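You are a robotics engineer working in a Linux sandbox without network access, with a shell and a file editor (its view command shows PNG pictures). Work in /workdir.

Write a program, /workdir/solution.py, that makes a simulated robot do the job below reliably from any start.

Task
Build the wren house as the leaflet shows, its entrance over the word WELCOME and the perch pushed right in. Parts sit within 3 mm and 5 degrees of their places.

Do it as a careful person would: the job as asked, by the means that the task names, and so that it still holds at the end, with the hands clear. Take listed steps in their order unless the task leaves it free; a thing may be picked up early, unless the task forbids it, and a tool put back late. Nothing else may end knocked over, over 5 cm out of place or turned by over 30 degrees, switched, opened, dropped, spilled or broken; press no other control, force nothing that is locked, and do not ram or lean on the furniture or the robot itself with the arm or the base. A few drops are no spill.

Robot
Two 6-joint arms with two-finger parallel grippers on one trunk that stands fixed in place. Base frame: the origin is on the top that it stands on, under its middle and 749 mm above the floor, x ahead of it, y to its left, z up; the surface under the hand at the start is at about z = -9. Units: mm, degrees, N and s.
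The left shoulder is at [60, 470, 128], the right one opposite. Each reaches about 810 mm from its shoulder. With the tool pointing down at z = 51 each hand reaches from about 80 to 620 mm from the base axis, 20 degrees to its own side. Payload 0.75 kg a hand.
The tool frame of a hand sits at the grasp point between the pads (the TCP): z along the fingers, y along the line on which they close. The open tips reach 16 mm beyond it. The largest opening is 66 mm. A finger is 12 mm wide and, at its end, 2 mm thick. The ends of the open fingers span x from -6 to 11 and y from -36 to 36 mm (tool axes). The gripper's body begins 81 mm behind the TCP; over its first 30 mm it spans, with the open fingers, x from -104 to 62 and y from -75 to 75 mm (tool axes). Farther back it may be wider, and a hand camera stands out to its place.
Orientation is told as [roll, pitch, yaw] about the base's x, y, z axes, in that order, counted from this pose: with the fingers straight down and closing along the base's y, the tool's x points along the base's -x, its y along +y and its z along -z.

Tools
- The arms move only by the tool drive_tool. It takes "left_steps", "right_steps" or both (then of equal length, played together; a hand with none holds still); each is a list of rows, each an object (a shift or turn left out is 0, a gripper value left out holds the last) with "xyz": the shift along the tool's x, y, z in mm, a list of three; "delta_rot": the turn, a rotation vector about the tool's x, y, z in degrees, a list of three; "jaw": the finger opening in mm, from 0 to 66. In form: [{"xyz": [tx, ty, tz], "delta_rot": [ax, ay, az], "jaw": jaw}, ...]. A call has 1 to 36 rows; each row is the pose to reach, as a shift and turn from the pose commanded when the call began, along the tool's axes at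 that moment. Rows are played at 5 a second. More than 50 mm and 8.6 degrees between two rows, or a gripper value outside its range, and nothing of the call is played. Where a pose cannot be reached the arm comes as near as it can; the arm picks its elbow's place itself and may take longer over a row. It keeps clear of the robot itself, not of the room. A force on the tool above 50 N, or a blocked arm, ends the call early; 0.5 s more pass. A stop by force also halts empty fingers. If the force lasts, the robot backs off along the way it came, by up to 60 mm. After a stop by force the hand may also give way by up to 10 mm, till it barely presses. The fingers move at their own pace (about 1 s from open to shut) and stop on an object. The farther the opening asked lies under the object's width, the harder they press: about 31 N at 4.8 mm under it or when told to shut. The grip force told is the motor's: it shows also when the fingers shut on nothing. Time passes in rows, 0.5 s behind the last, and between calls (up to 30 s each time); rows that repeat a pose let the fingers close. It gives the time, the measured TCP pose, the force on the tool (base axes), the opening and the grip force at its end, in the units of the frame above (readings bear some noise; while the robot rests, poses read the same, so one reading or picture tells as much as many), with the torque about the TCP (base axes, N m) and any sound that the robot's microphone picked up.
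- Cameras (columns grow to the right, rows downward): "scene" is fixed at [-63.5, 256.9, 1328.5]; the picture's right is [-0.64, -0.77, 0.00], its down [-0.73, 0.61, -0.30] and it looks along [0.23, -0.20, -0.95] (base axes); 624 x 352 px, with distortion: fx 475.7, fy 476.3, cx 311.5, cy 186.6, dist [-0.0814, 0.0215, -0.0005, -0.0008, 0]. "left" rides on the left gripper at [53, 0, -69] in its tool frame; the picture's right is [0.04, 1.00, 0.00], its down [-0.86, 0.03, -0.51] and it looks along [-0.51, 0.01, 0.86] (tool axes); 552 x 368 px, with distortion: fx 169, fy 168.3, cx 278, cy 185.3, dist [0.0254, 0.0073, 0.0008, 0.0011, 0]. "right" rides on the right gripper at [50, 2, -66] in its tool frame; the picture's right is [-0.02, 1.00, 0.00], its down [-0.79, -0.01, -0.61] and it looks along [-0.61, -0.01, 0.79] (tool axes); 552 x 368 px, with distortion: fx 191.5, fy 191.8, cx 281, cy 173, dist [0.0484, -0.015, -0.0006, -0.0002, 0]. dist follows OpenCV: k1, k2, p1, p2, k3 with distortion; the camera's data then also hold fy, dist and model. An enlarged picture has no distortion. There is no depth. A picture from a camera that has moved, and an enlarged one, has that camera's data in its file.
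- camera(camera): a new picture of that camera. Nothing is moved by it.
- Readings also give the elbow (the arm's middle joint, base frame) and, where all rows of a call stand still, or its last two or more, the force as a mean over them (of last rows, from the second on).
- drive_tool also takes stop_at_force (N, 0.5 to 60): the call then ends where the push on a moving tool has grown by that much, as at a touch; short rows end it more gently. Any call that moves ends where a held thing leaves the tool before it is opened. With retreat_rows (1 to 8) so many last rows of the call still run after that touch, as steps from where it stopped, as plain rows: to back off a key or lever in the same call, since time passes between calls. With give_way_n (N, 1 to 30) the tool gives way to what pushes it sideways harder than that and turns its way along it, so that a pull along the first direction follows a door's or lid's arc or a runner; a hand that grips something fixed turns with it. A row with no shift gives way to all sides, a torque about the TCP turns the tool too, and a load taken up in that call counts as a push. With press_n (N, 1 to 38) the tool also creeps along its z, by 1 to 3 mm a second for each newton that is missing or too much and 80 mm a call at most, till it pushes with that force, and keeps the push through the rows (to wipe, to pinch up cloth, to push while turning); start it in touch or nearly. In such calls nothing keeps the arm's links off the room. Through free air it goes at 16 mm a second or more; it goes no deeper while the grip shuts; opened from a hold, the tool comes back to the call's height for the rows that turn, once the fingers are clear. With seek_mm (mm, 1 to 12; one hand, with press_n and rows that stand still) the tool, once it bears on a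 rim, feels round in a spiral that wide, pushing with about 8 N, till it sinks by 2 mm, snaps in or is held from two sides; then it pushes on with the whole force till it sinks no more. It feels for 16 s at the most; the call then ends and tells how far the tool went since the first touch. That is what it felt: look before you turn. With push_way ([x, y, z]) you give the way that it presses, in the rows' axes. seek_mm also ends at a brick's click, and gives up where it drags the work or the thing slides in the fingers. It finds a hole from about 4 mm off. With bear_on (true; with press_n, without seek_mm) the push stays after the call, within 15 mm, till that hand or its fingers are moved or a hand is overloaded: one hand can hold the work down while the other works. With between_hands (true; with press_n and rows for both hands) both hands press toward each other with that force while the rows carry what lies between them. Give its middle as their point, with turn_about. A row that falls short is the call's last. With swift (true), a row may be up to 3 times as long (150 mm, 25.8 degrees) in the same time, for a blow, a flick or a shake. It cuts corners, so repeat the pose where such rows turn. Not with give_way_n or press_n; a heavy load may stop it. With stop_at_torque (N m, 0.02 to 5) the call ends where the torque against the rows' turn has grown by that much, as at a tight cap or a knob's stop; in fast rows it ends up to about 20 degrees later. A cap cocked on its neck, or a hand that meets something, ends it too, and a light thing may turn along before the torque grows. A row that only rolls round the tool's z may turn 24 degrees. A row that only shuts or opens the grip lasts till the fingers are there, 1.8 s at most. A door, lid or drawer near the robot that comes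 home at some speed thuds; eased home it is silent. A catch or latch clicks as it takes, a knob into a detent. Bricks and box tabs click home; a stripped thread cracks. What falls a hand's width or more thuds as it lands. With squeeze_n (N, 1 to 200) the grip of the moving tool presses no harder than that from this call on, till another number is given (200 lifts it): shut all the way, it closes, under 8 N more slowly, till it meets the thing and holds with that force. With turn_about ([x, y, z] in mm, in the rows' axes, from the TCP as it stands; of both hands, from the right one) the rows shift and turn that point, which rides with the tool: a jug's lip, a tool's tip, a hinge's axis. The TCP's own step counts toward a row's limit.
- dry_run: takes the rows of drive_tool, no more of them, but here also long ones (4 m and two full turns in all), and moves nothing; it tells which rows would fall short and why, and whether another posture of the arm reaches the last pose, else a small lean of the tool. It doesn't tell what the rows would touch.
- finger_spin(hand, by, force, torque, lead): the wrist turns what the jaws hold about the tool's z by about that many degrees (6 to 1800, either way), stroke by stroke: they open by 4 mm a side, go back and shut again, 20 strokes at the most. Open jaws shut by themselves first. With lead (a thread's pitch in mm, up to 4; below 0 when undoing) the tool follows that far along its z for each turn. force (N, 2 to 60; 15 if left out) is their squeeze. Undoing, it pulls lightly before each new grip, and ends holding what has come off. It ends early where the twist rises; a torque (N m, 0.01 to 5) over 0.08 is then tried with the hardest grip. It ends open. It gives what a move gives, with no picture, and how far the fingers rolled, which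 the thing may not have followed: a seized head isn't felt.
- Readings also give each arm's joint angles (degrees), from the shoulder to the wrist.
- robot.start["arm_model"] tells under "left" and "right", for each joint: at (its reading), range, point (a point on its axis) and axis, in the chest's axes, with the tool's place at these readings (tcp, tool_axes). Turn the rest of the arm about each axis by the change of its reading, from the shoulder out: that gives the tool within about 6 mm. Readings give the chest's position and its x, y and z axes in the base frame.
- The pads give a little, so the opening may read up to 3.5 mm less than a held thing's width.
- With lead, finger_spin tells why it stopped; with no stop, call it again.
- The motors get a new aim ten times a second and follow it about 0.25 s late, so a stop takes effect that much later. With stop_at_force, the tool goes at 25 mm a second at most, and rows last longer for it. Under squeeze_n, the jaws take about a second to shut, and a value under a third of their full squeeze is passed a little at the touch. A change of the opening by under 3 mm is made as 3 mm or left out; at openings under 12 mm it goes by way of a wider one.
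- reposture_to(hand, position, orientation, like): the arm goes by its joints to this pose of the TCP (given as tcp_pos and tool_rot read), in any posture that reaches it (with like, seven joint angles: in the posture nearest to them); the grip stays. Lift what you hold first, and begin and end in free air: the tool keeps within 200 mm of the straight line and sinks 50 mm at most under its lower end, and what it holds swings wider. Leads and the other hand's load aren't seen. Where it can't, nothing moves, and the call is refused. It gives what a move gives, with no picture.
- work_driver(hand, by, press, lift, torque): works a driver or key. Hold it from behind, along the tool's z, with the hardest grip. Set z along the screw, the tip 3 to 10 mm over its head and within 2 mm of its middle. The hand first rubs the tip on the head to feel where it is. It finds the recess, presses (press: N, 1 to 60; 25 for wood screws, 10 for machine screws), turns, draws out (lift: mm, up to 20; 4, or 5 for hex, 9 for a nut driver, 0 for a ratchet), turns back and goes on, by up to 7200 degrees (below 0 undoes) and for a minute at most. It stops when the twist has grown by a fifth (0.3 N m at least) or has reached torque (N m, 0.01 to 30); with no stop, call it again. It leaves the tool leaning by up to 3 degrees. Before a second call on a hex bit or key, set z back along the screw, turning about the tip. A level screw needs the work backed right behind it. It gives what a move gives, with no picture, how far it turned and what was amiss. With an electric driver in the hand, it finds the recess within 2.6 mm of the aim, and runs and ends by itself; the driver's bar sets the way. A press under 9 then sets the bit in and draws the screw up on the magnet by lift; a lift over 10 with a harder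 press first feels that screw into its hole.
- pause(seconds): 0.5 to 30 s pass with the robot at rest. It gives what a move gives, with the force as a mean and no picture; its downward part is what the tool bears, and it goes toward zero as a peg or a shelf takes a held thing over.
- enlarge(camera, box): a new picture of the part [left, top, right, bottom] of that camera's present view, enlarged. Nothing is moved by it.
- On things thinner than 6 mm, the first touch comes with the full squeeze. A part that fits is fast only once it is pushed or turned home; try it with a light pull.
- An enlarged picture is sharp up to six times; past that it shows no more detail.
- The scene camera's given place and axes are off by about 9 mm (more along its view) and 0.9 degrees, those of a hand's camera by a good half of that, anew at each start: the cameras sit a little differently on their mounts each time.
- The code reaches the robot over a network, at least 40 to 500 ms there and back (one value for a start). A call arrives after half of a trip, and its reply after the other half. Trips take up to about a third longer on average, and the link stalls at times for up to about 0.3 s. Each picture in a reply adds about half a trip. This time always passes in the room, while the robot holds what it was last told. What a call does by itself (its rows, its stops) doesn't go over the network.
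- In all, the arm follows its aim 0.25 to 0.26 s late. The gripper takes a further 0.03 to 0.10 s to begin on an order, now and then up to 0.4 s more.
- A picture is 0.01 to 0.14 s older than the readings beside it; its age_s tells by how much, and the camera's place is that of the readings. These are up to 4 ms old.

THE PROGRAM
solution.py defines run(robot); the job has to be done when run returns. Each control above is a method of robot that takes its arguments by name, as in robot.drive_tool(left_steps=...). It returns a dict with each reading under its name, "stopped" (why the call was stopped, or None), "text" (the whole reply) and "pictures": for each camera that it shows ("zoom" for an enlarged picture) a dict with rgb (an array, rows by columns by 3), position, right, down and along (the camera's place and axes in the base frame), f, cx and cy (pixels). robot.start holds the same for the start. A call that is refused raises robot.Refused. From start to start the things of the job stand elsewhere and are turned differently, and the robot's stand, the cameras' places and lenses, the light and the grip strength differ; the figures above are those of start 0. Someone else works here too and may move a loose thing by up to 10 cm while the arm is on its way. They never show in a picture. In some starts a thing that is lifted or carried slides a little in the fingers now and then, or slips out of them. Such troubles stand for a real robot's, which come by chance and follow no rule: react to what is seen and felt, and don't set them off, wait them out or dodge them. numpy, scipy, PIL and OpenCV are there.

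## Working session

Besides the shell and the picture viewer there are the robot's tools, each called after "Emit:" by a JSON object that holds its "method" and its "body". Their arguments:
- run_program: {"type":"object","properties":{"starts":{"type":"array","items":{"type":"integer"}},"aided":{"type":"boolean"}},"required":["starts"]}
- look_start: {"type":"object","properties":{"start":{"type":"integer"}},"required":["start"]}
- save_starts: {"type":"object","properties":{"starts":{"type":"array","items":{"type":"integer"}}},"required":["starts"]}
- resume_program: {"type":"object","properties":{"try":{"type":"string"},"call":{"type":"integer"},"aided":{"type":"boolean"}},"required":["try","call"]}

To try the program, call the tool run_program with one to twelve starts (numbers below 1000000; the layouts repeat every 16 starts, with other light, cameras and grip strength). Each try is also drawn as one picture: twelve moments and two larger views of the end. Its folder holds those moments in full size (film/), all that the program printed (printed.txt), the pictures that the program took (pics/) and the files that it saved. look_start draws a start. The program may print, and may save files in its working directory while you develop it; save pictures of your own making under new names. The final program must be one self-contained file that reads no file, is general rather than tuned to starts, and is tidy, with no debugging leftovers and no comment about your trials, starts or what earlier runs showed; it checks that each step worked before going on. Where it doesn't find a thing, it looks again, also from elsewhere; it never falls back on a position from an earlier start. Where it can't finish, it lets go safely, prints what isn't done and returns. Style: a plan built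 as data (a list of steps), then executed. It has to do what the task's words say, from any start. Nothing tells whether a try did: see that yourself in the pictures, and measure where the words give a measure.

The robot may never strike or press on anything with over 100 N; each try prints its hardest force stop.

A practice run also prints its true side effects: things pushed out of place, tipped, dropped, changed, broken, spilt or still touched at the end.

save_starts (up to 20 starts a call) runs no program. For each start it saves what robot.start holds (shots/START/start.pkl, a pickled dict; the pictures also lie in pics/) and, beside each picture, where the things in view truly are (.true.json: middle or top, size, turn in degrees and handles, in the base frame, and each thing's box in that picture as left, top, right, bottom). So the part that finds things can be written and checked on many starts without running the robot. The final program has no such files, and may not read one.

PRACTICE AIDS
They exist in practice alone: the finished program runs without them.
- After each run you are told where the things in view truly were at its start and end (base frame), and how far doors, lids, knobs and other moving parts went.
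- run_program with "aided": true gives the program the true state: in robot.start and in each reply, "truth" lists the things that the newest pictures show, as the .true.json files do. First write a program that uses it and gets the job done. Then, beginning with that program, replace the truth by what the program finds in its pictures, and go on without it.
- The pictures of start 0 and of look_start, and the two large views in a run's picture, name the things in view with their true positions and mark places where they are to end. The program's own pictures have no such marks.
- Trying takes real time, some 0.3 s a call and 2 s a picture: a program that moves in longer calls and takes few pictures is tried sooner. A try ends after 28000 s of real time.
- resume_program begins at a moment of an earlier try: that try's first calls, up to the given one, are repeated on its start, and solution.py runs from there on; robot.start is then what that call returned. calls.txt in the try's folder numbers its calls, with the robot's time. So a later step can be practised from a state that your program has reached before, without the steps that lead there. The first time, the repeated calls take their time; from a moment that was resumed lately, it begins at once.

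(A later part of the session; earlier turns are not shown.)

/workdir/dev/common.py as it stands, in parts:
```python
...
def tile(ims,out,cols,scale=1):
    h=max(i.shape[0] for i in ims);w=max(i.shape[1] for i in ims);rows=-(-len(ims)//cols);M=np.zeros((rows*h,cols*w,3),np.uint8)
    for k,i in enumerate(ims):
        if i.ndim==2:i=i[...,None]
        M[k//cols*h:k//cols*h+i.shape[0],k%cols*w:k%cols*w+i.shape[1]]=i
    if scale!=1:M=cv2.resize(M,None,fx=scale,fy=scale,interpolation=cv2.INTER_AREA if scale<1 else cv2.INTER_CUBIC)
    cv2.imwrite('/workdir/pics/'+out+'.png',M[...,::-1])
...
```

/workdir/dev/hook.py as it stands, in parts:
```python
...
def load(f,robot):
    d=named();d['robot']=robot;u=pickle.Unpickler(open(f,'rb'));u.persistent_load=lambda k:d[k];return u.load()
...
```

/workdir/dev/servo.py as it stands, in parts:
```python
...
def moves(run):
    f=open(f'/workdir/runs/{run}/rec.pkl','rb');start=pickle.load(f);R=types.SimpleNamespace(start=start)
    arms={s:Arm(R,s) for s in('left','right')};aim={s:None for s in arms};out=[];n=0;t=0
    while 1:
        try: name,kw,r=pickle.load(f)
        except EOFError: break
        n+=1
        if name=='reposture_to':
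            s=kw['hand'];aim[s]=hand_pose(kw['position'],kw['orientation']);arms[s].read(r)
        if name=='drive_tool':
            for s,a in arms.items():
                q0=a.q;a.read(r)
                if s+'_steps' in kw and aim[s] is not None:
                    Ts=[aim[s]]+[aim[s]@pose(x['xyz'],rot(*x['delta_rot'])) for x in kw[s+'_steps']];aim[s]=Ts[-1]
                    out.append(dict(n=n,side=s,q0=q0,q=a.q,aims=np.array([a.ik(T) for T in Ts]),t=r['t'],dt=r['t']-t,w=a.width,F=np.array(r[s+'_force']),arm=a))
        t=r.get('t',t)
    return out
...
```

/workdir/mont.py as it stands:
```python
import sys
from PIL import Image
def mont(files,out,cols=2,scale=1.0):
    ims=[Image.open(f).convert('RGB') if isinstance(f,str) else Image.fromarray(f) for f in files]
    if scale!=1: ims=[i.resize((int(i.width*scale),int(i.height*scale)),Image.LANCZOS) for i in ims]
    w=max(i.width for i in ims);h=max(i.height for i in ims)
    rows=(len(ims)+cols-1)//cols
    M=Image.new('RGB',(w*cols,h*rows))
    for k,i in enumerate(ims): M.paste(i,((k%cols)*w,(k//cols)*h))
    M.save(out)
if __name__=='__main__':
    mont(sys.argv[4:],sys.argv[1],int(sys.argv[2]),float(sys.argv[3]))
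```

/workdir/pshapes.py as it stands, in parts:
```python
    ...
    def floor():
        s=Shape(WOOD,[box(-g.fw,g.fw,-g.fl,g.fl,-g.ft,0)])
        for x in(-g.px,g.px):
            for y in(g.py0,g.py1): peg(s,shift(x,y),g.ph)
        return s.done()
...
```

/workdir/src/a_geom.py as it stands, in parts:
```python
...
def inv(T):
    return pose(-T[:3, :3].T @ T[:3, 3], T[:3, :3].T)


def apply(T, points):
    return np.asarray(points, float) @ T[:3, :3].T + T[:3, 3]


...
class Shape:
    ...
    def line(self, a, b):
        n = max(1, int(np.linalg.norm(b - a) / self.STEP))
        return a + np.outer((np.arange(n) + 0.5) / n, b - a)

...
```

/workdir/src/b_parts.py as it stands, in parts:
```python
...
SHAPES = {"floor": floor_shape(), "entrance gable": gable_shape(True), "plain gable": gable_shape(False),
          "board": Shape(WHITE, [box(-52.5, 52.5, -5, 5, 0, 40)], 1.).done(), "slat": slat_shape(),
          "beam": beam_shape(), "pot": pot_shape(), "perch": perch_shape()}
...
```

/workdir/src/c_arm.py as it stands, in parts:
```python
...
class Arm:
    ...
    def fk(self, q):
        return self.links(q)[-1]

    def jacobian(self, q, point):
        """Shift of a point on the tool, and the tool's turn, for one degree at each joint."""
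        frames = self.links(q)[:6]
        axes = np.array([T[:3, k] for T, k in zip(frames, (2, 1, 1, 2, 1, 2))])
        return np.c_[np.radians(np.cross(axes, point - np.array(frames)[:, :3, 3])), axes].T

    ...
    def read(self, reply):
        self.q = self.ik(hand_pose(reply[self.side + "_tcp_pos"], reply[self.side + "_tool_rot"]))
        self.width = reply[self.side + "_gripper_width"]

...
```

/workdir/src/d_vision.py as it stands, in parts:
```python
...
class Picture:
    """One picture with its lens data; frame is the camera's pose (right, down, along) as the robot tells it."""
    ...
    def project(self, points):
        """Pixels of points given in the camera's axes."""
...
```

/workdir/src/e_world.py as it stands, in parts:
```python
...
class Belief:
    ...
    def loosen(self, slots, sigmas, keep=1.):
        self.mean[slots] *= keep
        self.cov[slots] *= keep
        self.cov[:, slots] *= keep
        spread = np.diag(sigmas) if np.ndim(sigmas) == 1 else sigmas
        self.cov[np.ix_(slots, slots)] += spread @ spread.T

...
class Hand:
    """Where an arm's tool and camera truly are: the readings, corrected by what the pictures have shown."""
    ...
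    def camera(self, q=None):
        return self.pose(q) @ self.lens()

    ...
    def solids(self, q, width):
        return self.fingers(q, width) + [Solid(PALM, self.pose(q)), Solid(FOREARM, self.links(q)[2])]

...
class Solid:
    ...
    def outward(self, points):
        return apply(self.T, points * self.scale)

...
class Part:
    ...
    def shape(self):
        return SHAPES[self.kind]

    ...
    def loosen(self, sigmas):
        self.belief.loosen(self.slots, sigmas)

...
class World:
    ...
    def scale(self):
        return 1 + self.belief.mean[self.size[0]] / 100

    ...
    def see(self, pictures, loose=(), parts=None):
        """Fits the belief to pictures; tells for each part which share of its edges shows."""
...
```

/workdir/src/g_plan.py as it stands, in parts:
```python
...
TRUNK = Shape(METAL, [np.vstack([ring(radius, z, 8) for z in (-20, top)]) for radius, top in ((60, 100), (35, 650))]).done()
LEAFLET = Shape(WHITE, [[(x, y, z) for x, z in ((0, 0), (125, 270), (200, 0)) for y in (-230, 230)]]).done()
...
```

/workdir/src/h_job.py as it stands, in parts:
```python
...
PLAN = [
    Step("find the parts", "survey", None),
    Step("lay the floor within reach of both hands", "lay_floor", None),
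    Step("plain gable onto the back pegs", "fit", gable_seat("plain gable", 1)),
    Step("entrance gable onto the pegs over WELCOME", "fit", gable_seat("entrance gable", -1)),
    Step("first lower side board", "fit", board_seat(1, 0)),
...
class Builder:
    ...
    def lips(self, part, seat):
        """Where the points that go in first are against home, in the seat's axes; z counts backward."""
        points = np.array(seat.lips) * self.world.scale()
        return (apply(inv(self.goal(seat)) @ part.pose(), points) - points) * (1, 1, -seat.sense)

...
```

View /workdir/pics/a.png

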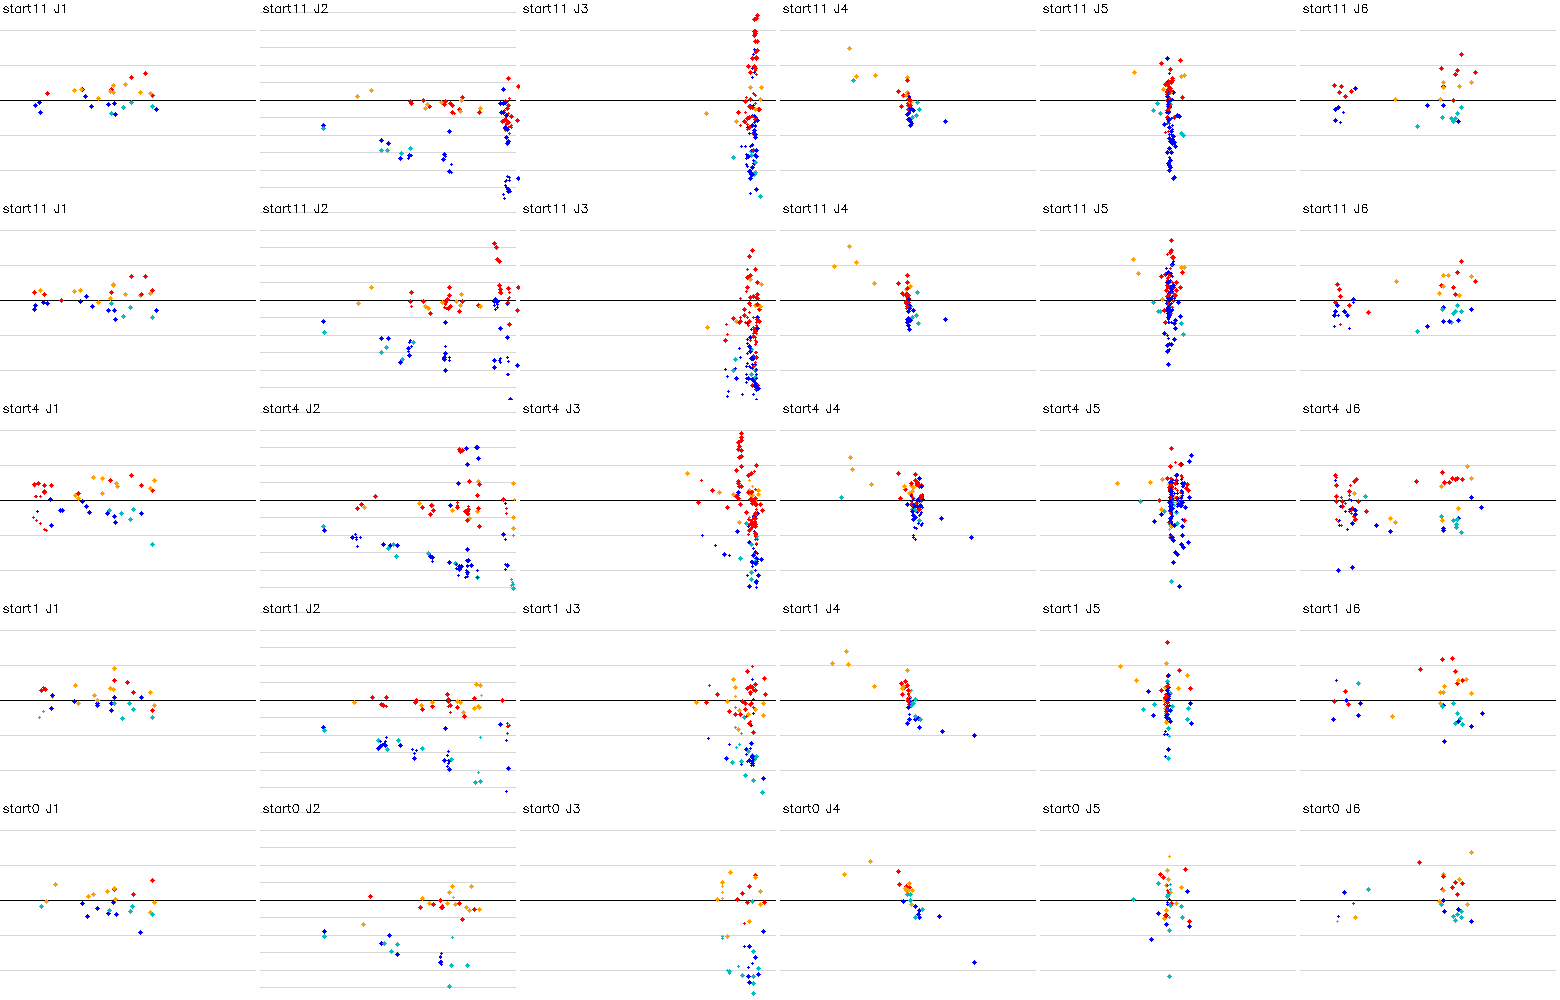

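```bash
cd /workdir/dev && sed -i "s/F=np.array(r\[s+'_force'\])/F=np.array(r[s+'_force']),M=np.array(r[s+'_ft_torque']),ja=np.array(r[s+'_joint angles'])/" servo.py && cat > t_servo2.py <<'E'
from servo import *
ims=[]
for run in sys.argv[1:]:
    M=[m for m in moves(run) if m['side']=='left']
    tau=[];e=[]
    for m in M:
        a=m['arm'];J=a.jacobian(m['q'],a.fk(m['q'])[:3,3]);tau.append(-(np.degrees(J[:3]).T@m['F']/1000+J[3:].T@m['M']));e.append(m['aims'][-1]-m['q'])
    tau=np.array(tau);e=np.array(e)
    d=np.array([m['ja'][[0,1,3,4,5,6]] for m in M]);q=np.array([m['q'] for m in M])
    print([ (np.polyfit(q[:,j],d[:,j],1).round(2),np.std(d[:,j]-np.polyval(np.polyfit(q[:,j],d[:,j],1),q[:,j])).round(3)) for j in range(6)])
    for j in range(6):
        im=np.full((260,260,3),255,np.uint8);sx=[150,40,80,150,100,150][j];sy=110/abs(tau[:,j]).max()
        cv2.line(im,(130,0),(130,260),(0,0,0));cv2.line(im,(0,130),(260,130),(0,0,0))
        for x,y in zip(e[:,j],tau[:,j]): cv2.circle(im,(int(130+x*sx),int(130-y*sy)),1,(255,0,0),-1)
        cv2.putText(im,f'J{j+1} {np.polyfit(e[:,j],tau[:,j],1).round(2)}',(2,12),0,.4,(0,0,0));ims.append(im)
tile(ims,'a',6)
E
python3 t_servo2.py 015_start4 015_start11
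```

```text
[(array([-1.,  0.]), np.float64(0.035)), (array([ 1.  , -0.01]), np.float64(0.044)), (array([1.  , 0.04]), np.float64(0.057)), (array([-1.  ,  0.01]), np.float64(0.053)), (array([ 1.  , -0.07]), np.float64(0.061)), (array([-1.  , -0.05]), np.float64(0.05))]
[(array([-1., -0.]), np.float64(0.035)), (array([1.  , 0.01]), np.float64(0.048)), (array([1.  , 0.01]), np.float64(0.077)), (array([-1.  , -0.03]), np.float64(0.049)), (array([1.  , 0.13]), np.float64(0.063)), (array([-1.  , -0.03]), np.float64(0.049))]
```

View /workdir/pics/a.png

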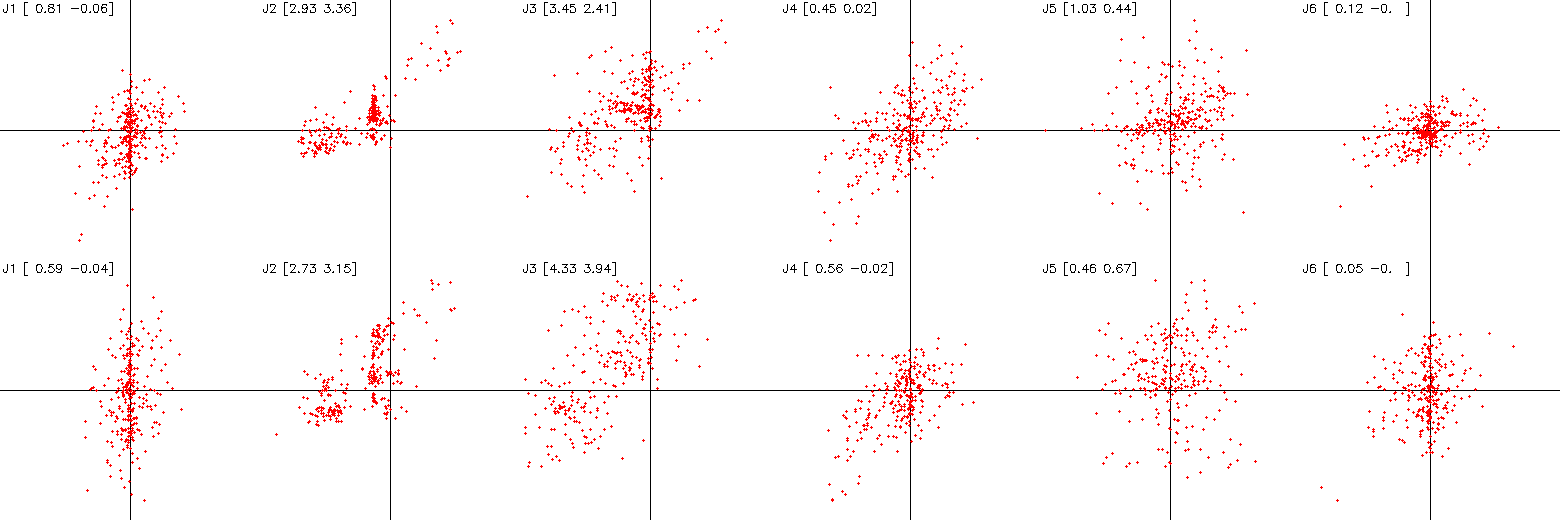

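```bash
cd /workdir/dev && cat > t_servo3.py <<'E'
from servo import *
ims=[]
M=sum([moves(r) for r in sys.argv[1:]],[])
M=[m for m in M if len(m['aims'])==3 and m['w']>21]
for j in range(6):
    im=np.full((400,500,3),255,np.uint8);sx=[400,130,200,300,250,300][j];sy=200;c=[0,-1.1,-.45,0,0,0][j]
    for v in np.arange(-3,3,.2):
        cv2.line(im,(int(250+v*sx),0),(int(250+v*sx),400),(220,)*3 if abs(v)>.01 else (0,0,0));cv2.line(im,(0,int(200+v*sy)),(500,int(200+v*sy)),(220,)*3 if abs(v)>.01 else (0,0,0))
    for m in M:
        x=(m['aims'][-1]-m['q0'])[j]-c;y=(m['q']-m['q0'])[j];s=abs((m['aims'][-1]-m['aims'][0])[j])/max(abs(x),.05)
        cv2.circle(im,(int(250+x*sx),int(200-y*sy)),2,(0,0,255) if s<.6 else (0,170,0) if s<1.3 else (255,0,0),-1)
    cv2.putText(im,f'J{j+1}',(2,12),0,.4,(0,0,0));ims.append(im)
tile(ims,'a',3)
E
python3 t_servo3.py 015_start4 015_start11 015_start1 015_start0 013_start11 013_start0
```

```text
(no output)
```

View /workdir/pics/a.png

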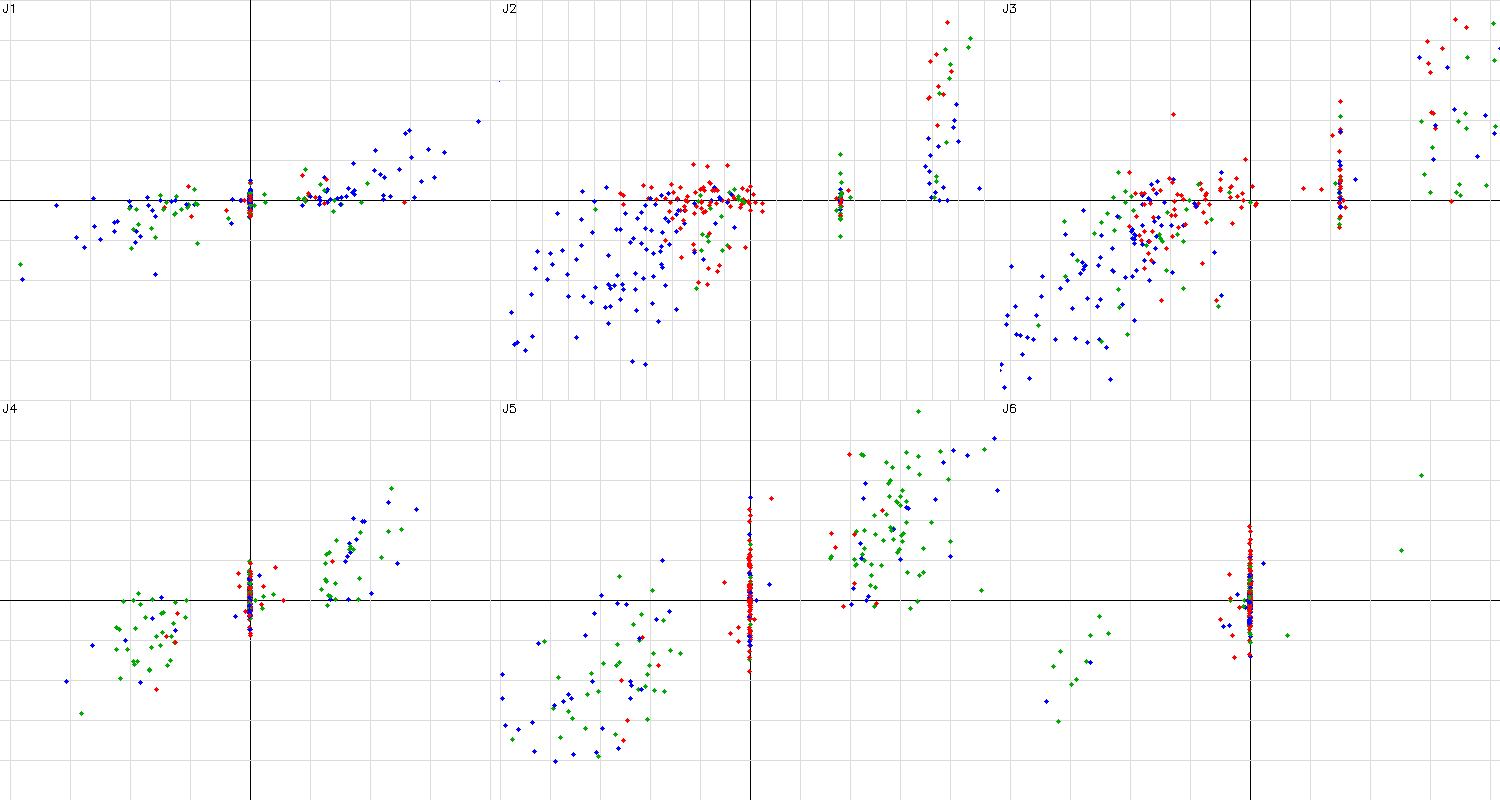

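```bash
cd /workdir/dev && cat > t_servo4.py <<'E'
from servo import *
np.set_printoptions(formatter={'float':lambda x:f'{x:5.2f}'})
M=sum([moves(r) for r in sys.argv[1:]],[])
M=[m for m in M if len(m['aims'])==3 and m['w']>21]
c=np.array([0,-1.1,-.45,0,0,0])
X=np.array([np.r_[m['aims'][-1]-m['q0']-c,m['aims'][0]-m['q0']-c,1] for m in M]);Y=np.array([m['q']-m['q0'] for m in M])
ok=(abs(Y).max(1)<1.2);X=X[ok];Y=Y[ok];print(len(X))
B=np.linalg.lstsq(X,Y,rcond=None)[0];print(B.T);R=Y-X@B;print(R.std(0));print(np.corrcoef(R.T))
print(np.mean([m['dt'] for m in M]))
import pickle
f=open('/workdir/runs/015_start4/rec.pkl','rb');pickle.load(f)
for k in range(131): r=pickle.load(f)
print(r[1],r[2]['text'][:900],r[2]['left_tool_rot'])
E
python3 t_servo4.py 015_start4 015_start11 015_start1 015_start0 013_start11 013_start0
```

```text
275
[[ 0.34  0.00  0.00 -0.01  0.00 -0.02  0.03 -0.01 -0.00 -0.06 -0.00 -0.00 -0.00]
 [-0.12  0.24 -0.04  0.05 -0.00  0.16 -0.01 -0.00  0.06  0.01  0.15 -0.06 -0.04]
 [ 0.06  0.00  0.46  0.10  0.11  0.02 -0.10 -0.00  0.05 -0.10 -0.04  0.02 -0.00]
 [-0.00 -0.01 -0.02  0.59  0.02 -0.01 -0.00  0.01 -0.03  0.02 -0.08 -0.02  0.00]
 [-0.16 -0.02 -0.04 -0.09  0.63  0.03  0.15  0.04  0.03  0.14 -0.01  0.01 -0.01]
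 [-0.04  0.01  0.02 -0.06  0.00  0.59 -0.04  0.00 -0.02 -0.03  0.01  0.07  0.01]]
[ 0.06  0.19  0.20  0.08  0.19  0.10]
[[ 1.00 -0.01  0.10 -0.32  0.00  0.44]
 [-0.01  1.00 -0.27  0.05  0.30  0.03]
 [ 0.10 -0.27  1.00 -0.07 -0.67  0.14]
 [-0.32  0.05 -0.07  1.00  0.05 -0.41]
 [ 0.00  0.30 -0.67  0.05  1.00 -0.10]
 [ 0.44  0.03  0.14 -0.41 -0.10  1.00]]
1.1123188405797102
{'left_steps': [{'xyz': [-0.699561964667339, 0.2693643462431794, 0.7165221557330597], 'delta_rot': [-0.07655870610766675, 0.18294465125374856, 0.1931520983744667]}, {'xyz': [-1.4015474537487194, 0.5358580592139859, 1.4303578872783476], 'delta_rot': [-0.15372034670659604, 0.36546450830536154, 0.3875384485824275]}]} t: 193.5
left_tcp_pos: [247.9, 61.5, 137.3]
left_tool_rot: [1.4, -0.7, -178.6]
left_force: [5.7, -12.9, 1.5]
left_ft_torque: [0.22, 0.14, -0.02]
left_gripper_width: 14.0
left_finger_force: 32.6
left_joint angles: [64.8, 18.4, 0.0, 82.5, 1.2, 78.0, -114.1]
left_elbow: [123.8, 333.1, 394.1]
right_tcp_pos: [304.4, -65.0, 80.9]
right_tool_rot: [47.5, -18.1, 49.9]
right_force: [8.6, 7.9, -4.1]
right_ft_torque: [-0.11, -0.04, 0.09]
right_gripper_width: 24.0
right_finger_force: 0.0
right_joint angles: [40.1, 25.1, 0.0, 98.3, 57.2, 65.0, -47.7]
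right_elbow: [199.0, -353.0, 374.1]
left joints allow a turn about the tool's z of: [60.0, -290.0]
chest position: [0.0, -0.1, 128.1]
chest axes: [[1.0, 0.0, 0.0], [0.0, 1.0, 0.0], [0.0, 0.0, 1.0]] [1.4, -0.7, -178.6]
```

```bash
cd /workdir/dev && cat > t_servo4.py <<'E'
from servo import *
np.set_printoptions(formatter={'float':lambda x:f'{x:5.2f}'})
M=[]
for r in sys.argv[1:]:
    L=[m for m in moves(r) if m['side']=='left']
    for m in L: m['j']=m['ja'][[0,1,3,4,5,6]]*[-1,1,1,-1,1,-1]
    for a,b in zip(L,L[1:]): b['j0']=a['j'];b['prev']=a;M.append(b)
M=[m for m in M if len(m['aims'])==3 and m['w']>21]
c=np.array([0,-1.1,-.45,0,0,0])
X=np.array([np.r_[m['aims'][-1]-m['j0']-c,m['aims'][0]-m['j0']-c,1] for m in M]);Y=np.array([m['j']-m['j0'] for m in M])
ok=(abs(Y).max(1)<1.2);X=X[ok];Y=Y[ok];print(len(X))
B=np.linalg.lstsq(X,Y,rcond=None)[0];R=Y-X@B;print(R.std(0));print(np.corrcoef(R.T))
for j in (0,3,4,5):
    z=[round((m['j']-m['j0'])[j],1) for m in M if abs((m['aims'][-1]-m['q0'])[j])<.01];print(j+1,sorted(Counter(map(float,z)).items()))
E
python3 t_servo4.py 015_start4 015_start11 015_start1 015_start0 013_start11 013_start0; python3 - <<'E'
import json,glob
for f in sorted(glob.glob('/workdir/runs/015_start4/pics/12*.json'))[:2]: print(open(f).read()[:600].replace('\n','').replace('  ',''))
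E
```

```text
203
[ 0.05  0.18  0.19  0.08  0.18  0.09]
[[ 1.00 -0.08  0.09 -0.34  0.00  0.33]
 [-0.08  1.00 -0.22  0.08  0.23 -0.02]
 [ 0.09 -0.22  1.00 -0.07 -0.64  0.14]
 [-0.34  0.08 -0.07  1.00  0.04 -0.32]
 [ 0.00  0.23 -0.64  0.04  1.00 -0.01]
 [ 0.33 -0.02  0.14 -0.32 -0.01  1.00]]
1 [(-0.1, 5), (0.0, 112), (0.1, 9)]
4 [(-0.2, 1), (-0.1, 9), (0.0, 93), (0.1, 27), (0.2, 3)]
5 [(-0.5, 1), (-0.4, 1), (-0.3, 3), (-0.2, 10), (-0.1, 9), (0.0, 28), (0.1, 13), (0.2, 9), (0.3, 1), (0.4, 3)]
6 [(-0.3, 2), (-0.2, 5), (-0.1, 23), (0.0, 115), (0.1, 20), (0.2, 13), (0.3, 2)]
{"position": [487.1, 321.3, 197.7], "right": [0.9967, -0.0792, -0.0204], "down": [-0.0543, -0.8266, 0.5601], "along": [-0.0613, -0.5572, -0.8281], "f": 330.5, "cx": 260.8, "cy": 295.4, "age_s": 0.034}
```

```bash
cd /workdir && cat >> dev/common.py <<'E'
def _set(s,d):
    s.__dict__.update(d);s.rgb=cv2.imdecode(s.__dict__.pop('png'),1);s.smooth=cv2.GaussianBlur(s.rgb.astype(np.float32),(0,0),0.8)
Picture.__setstate__=_set
def load(f):
    d={'c'+k:v for k,v in globals().items() if isinstance(v,type)}
    d.update({'s'+k:v for k,v in SHAPES.items()},TR=TRUNK,LE=LEAFLET,robot=None);d.update({'p%d'%k:s.seat for k,s in enumerate(PLAN) if s.seat})
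    u=pickle.Unpickler(open('/workdir/runs/'+f,'rb'));u.persistent_load=lambda k:d[k];return u.load()[0]
def seeing(run,n):
    "builder,pictures,args,kwargs,seat"
    return load(f'{run}/s{n:03d}.pkl')
E
cat > v.sh <<'E'
#!/bin/bash
# v.sh run cols scale n...
r=$1;c=$2;s=$3;shift 3;python3 /workdir/mont.py /workdir/pics/a.png $c $s $(for n in "$@";do printf "/workdir/runs/$r/v%03d.jpg " $n;done)
E
cat > l.sh <<'E'
#!/bin/bash
# l.sh run from_step [to_step]
sed -n "/STEP $2 /,/STEP ${3:-99} /p" /workdir/runs/$1/log.txt | sed 's/@\[[^]]*\] lips//; s/|[0-9]*s//; s/ see / #/; s/floor=0/F/' | cut -c1-${W:-130}
E
chmod +x v.sh l.sh; ./v.sh 015_start4 1 1.4 31 37 44; ./l.sh 015_start4 4 | tail -22
```

```text
424 #55 F.95 board=0.90  [-0.9 -0.2 72.4] [-0.9 0.1 70.7] ang [-2.8 1. 0.2] d[0.6 -0.1 -3.4 0.8 -6.1 0.5]
424 enter True
427 #56 F.94 board=0.80  [2.4 0.2 2. ] [2.4 -0. 1.9] ang [0.2 0.1 -0.1] d[0.5 -0.1 -3.5 1. -5.7 0.2]
431 #57 F.96 board=0.81  [2.8 0.4 2.3] [2.8 0.1 2.4] ang [0.7 -0.1 -0.2] d[0.2 -0.1 -3.7 1. -6.8 0.4]
435 #58 F.95 board=0.85  [2.4 0.4 1.9] [2.4 0.3 2.5] ang [0.7 -0.3 -0.1] d[-0.4 -0. -3.7 1.2 -7.9 0.5]
439 #59 F.96 board=0.88  [2.3 0.5 1. ] [2.3 0.4 2.5] ang [1. -0.9 -0.1] d[-1.3 -0.1 -4. 1.4 -8.7 0.6]
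442 #60 F.90 board=0.91  [1.4 0.1 88.4] [1.4 0.8 86.9] ang [-1. 1. 0.4] d[-0.7 -0. -4.1 1.3 -8.9 0.6]
451 #61 F.97 board=0.92  [0.5 2.7 95.7] [0.5 2.5 95. ] ang [0.1 0.5 -0.1] d[-0.6 -0.1 -4.3 1.4 -8.9 0.5]
460 #62 F.97 board=0.92  [-0.5 1.7 87.2] [-0.5 1.8 86.2] ang [-0.2 0.6 0.1] d[-0.3 -0.1 -4.4 1.3 -8.9 0.4]
468 #63 F.94 board=0.89  [-0.8 0.7 78.7] [-0.8 0.7 78.2] ang [-0.3 0.3 0. ] d[-0.3 -0.1 -4.5 1.3 -8.7 0.4]
470 #64 F.83 board=0.88  [-0.7 0.5 78.9] [-0.7 0.6 78.3] ang [-0.3 0.3 0.1] d[-0.2 -0.1 -4.6 1.3 -8.7 0.4]
470 enter True
479 #65 F.97 board=0.91  [-1.9 -0.1 69.3] [-1.9 -0.4 69.4] ang [-0.6 -0.1 -0.2] d[-0.1 -0.1 -4.6 1.3 -8.8 0.4]
493 #66 F.96 board=0.92  [-4.9 -3.1 50.8] [-4.9 -2.8 51.7] ang [-0.8 -0.5 0.1] d[-0.1 -0.2 -4.6 1.5 -8.7 0.4]
500 #67 F.94 board=0.88  [-3.3 -1.7 47.2] [-3.3 -1.4 48.6] ang [-0.1 -0.8 0.2] d[-0. -0.2 -4.6 1.6 -9. 0.4]
502 #68 F.94 board=0.87  [-3.2 -1.5 47.3] [-3.2 -1.2 48.4] ang [0.2 -0.6 0.1] d[0.2 -0.3 -4.6 1.9 -9.2 0.4]
502 enter True
505 #69 F.76 board=0.83  [-7.1 1.5 7.5] [-7.2 -0.4 3.7] ang [-1.7 2.3 -1.2] d[0.4 -0.2 -5.2 -0.1 -12.1 0.5]
509 #70 F.90 board=0.88  [-1.4 1.7 1.8] [-1.4 -0.1 3.2] ang [1.2 -0.9 -1.1] d[0.5 -0.1 -5.7 0.1 -11.6 1.3]
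513 #71 F.89 board=0.89  [-1.3 1.5 1.3] [-1.3 -0.1 2.8] ang [0.8 -0.9 -0.9] d[0.5 -0. -5.7 0.2 -11.9 1.2]
517 #72 F.89 board=0.89  [-0.9 1.1 1.3] [-0.9 -0. 2.9] ang [0.5 -1. -0.7] d[0.5 0.1 -5.8 -0.4 -12.9 1. ]
518 TROUBLE the board won't go in
```

View /workdir/pics/a.png

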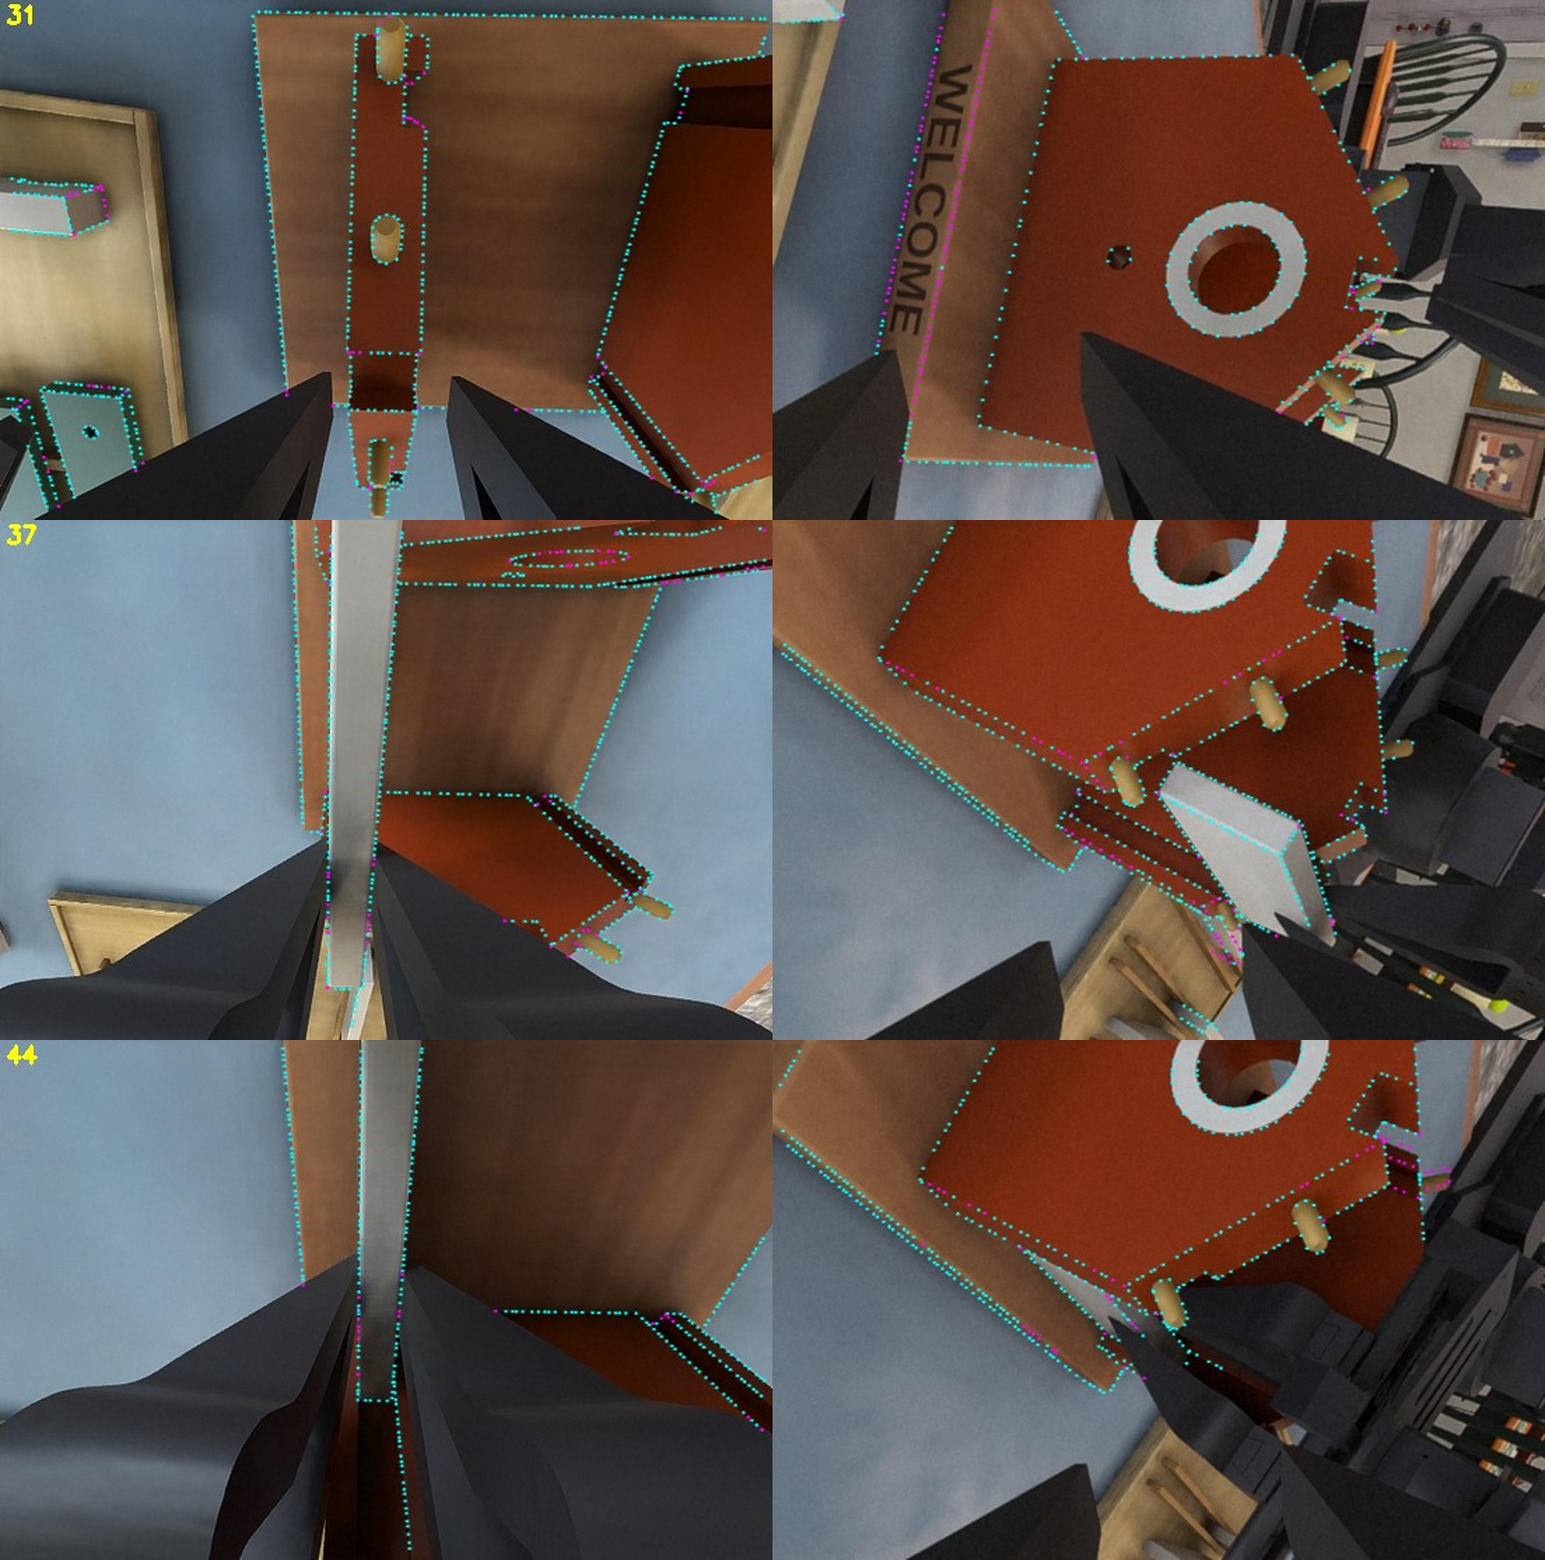

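```bash
cd /workdir/dev && cat > t_bevel.py <<'E'
from common import *
# joint fit of all pictures in a range of sees (state static) with loose priors
def fit(run,ns,bevel):
    SHAPES['floor'].bevel=bevel;out=[]
    for n in ns:
        b,pics,a,k,seat=seeing(run,n);w=b.world;part=a[0][-1]
        b.floor.loosen(np.array([1.5,1.5,1,.2,.2,.5]));part.loosen(np.array([1,1,1,.5,.5,.5]));w.belief.loosen(w.size,np.array([.5]))
        for h in w.hands: w.belief.loosen(h.play,Hand.PLAY)
        r=w.see(pics,[b.floor,part]);out.append(f'{b.lips(part,seat).mean(0)} {r[b.floor]:.2f} {r[part]:.2f} s{w.scale():.3f}')
    return ' | '.join(out)
import re
for run in ('015_start4','015_start11','015_start1'):
    L=open(f'/workdir/runs/{run}/log.txt').read().split('\n')
    ns=[int(L[i-1].split()[2]) for i,l in enumerate(L) if 'STEP 3' in l or 'STEP 4' in l]
    for bv in (0,1,2,3): print(run,bv,fit(run,ns,bv))
E
python3 t_bevel.py
```

```text
015_start4 0 [0.21 0.71 1.09] 0.93 0.91 s0.937 | [-0.38  0.31  0.08] 0.86 0.91 s0.935
015_start4 1 [0.21 0.66 0.65] 0.87 0.92 s0.938 | [-0.39  0.38  0.14] 0.91 0.91 s0.935
015_start4 2 [0.15 0.51 0.5 ] 0.82 0.92 s0.938 | [-0.32  0.45  0.17] 0.90 0.91 s0.935
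015_start4 3 [0.16 0.44 0.15] 0.81 0.93 s0.938 | [-0.19  0.52  0.14] 0.89 0.91 s0.935
015_start11 0 [0.06 1.09 0.95] 0.90 0.90 s1.002 | [-0.55  0.24  0.23] 0.62 0.88 s1.004
015_start11 1 [0.13 1.1  0.53] 0.88 0.90 s1.002 | [-0.45  0.32  0.25] 0.71 0.89 s1.005
015_start11 2 [0.16 1.01 0.14] 0.87 0.90 s1.003 | [-0.36  0.41  0.22] 0.75 0.89 s1.004
015_start11 3 [ 0.16  0.95 -0.21] 0.86 0.88 s1.003 | [-0.26  0.51  0.22] 0.74 0.89 s1.004
015_start1 0 [0.09 0.31 1.11] 0.91 0.92 s1.016 | [-0.03  0.25  1.  ] 0.75 0.91 s1.015
015_start1 1 [0.09 0.28 0.75] 0.88 0.92 s1.017 | [-0.05  0.31  0.7 ] 0.76 0.91 s1.016
015_start1 2 [0.11 0.22 0.36] 0.87 0.92 s1.017 | [-0.02  0.34  0.36] 0.86 0.90 s1.017
015_start1 3 [ 0.17  0.19 -0.04] 0.86 0.92 s1.017 | [0.04 0.42 0.39] 0.92 0.91 s1.017
```

```bash
cd /workdir/dev && cat > t.py <<'E'
from common import *
ims=[]
for run,n,i,x,y in [('015_start4',37,1,160,190),('015_start4',31,1,60,270),('015_start4',31,0,150,0),('015_start4',44,1,190,190)]:
    b,pics,a,k,seat=seeing(run,n);p=pics[i];s=p.size[0]/552
    im=p.rgb[int(y*s):int((y+75)*s),int(x*s):int((x+75)*s)];ims.append(cv2.resize(im,(375,375),interpolation=cv2.INTER_CUBIC))
tile(ims,'a',4)
E
python3 t.py
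```

```text
(no output)
```

View /workdir/pics/a.png

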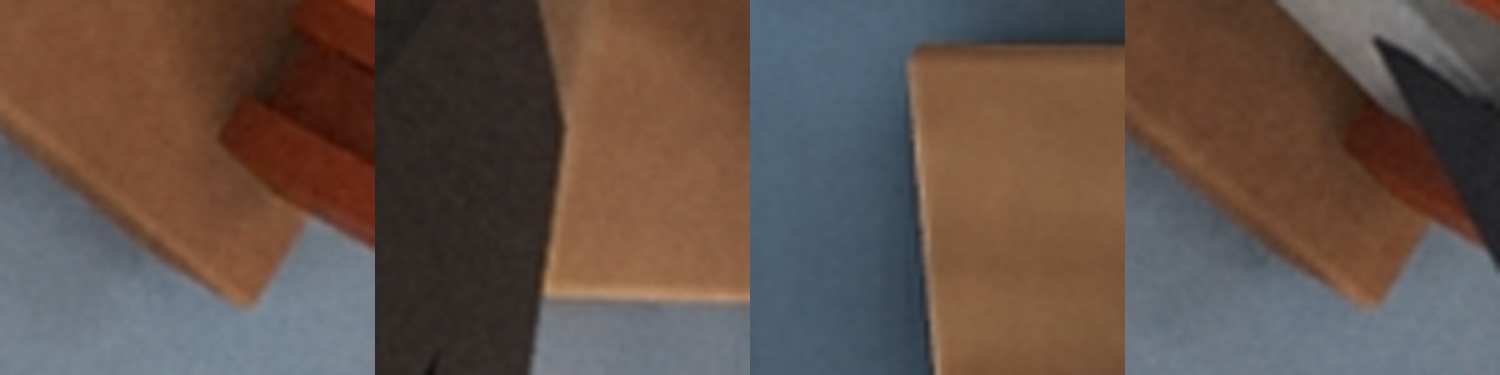

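```bash
cd /workdir/dev && cat > t.py <<'E'
from common import *
ims=[]
for n in (43,44,47,59):
    b,pics,a,k,seat=seeing('015_start4',n);p=pics[1];w=b.world;w.see(pics,*a);z=3
    im=cv2.resize((255*(p.rgb/255.)**.6).astype(np.uint8),None,fx=z,fy=z,interpolation=cv2.INTER_CUBIC)
    if n==44:
      for s in w.left.solids(w.left.arm.q,w.left.arm.width)[:3]:
        for u in p.project(apply(inv(p.camera()),s.outward(s.shape.points[::4]))): cv2.circle(im,tuple(((u+.5)*z).astype(int)),1,(0,255,0),-1)
    ims.append(im[-620:,-780:])
tile(ims,'a',2)
E
python3 t.py; ../l.sh 015_start4 4 | sed -n 18,26p
```

```text
366 #44 F.92 board=0.85  [1.1 -0. 1.6] [1.1 0.1 1.7] ang [-0.2 -0.1 0.1] d[0. -0. -1.2 1.4 -1.3 0.3]
370 #45 F.89 board=0.82  [1.7 0.3 2.1] [1.7 0.3 2.2] ang [-0. -0.1 0. ] d[0.2 0. -1.5 1. -1.8 0.2]
374 #46 F.93 board=0.83  [2.6 0.6 2.5] [2.6 0.6 2.4] ang [0.7 0.1 -0. ] d[0.3 -0. -2.3 1.1 -3.2 0.2]
378 #47 F.90 board=0.82  [2.7 0.6 2.1] [2.7 0.6 2.3] ang [0.8 -0.1 0. ] d[-0. 0. -2.8 1.2 -4.5 0.2]
381 #48 F.97 board=0.88  [2.5 0.8 89.8] [2.5 0.4 88.9] ang [-1.1 0.6 -0.2] d[0.1 -0. -2.7 1.3 -4.4 0.2]
390 #49 F.95 board=0.87  [-0.1 2.1 92.3] [-0.1 1.1 91.6] ang [-0.5 0.5 -0.6] d[0.2 -0. -2.7 1.1 -4.5 0.3]
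399 #50 F.96 board=0.88  [-1.8 1.6 89.8] [-1.8 1.1 89.3] ang [-0.3 0.3 -0.3] d[0.3 -0. -2.8 0.9 -4.5 0.3]
402 #51 F.96 board=0.86  [-0.2 1.7 87.5] [-0.2 1.4 87.5] ang [-0.3 0. -0.2] d[0.3 -0. -2.8 0.9 -4.7 0.3]
413 #52 F.96 board=0.84  [-0.3 0.8 82.7] [-0.3 1. 83.3] ang [-2.2 -0.4 0.1] d[0.3 -0.1 -2.9 0.8 -5.4 0.5]
```

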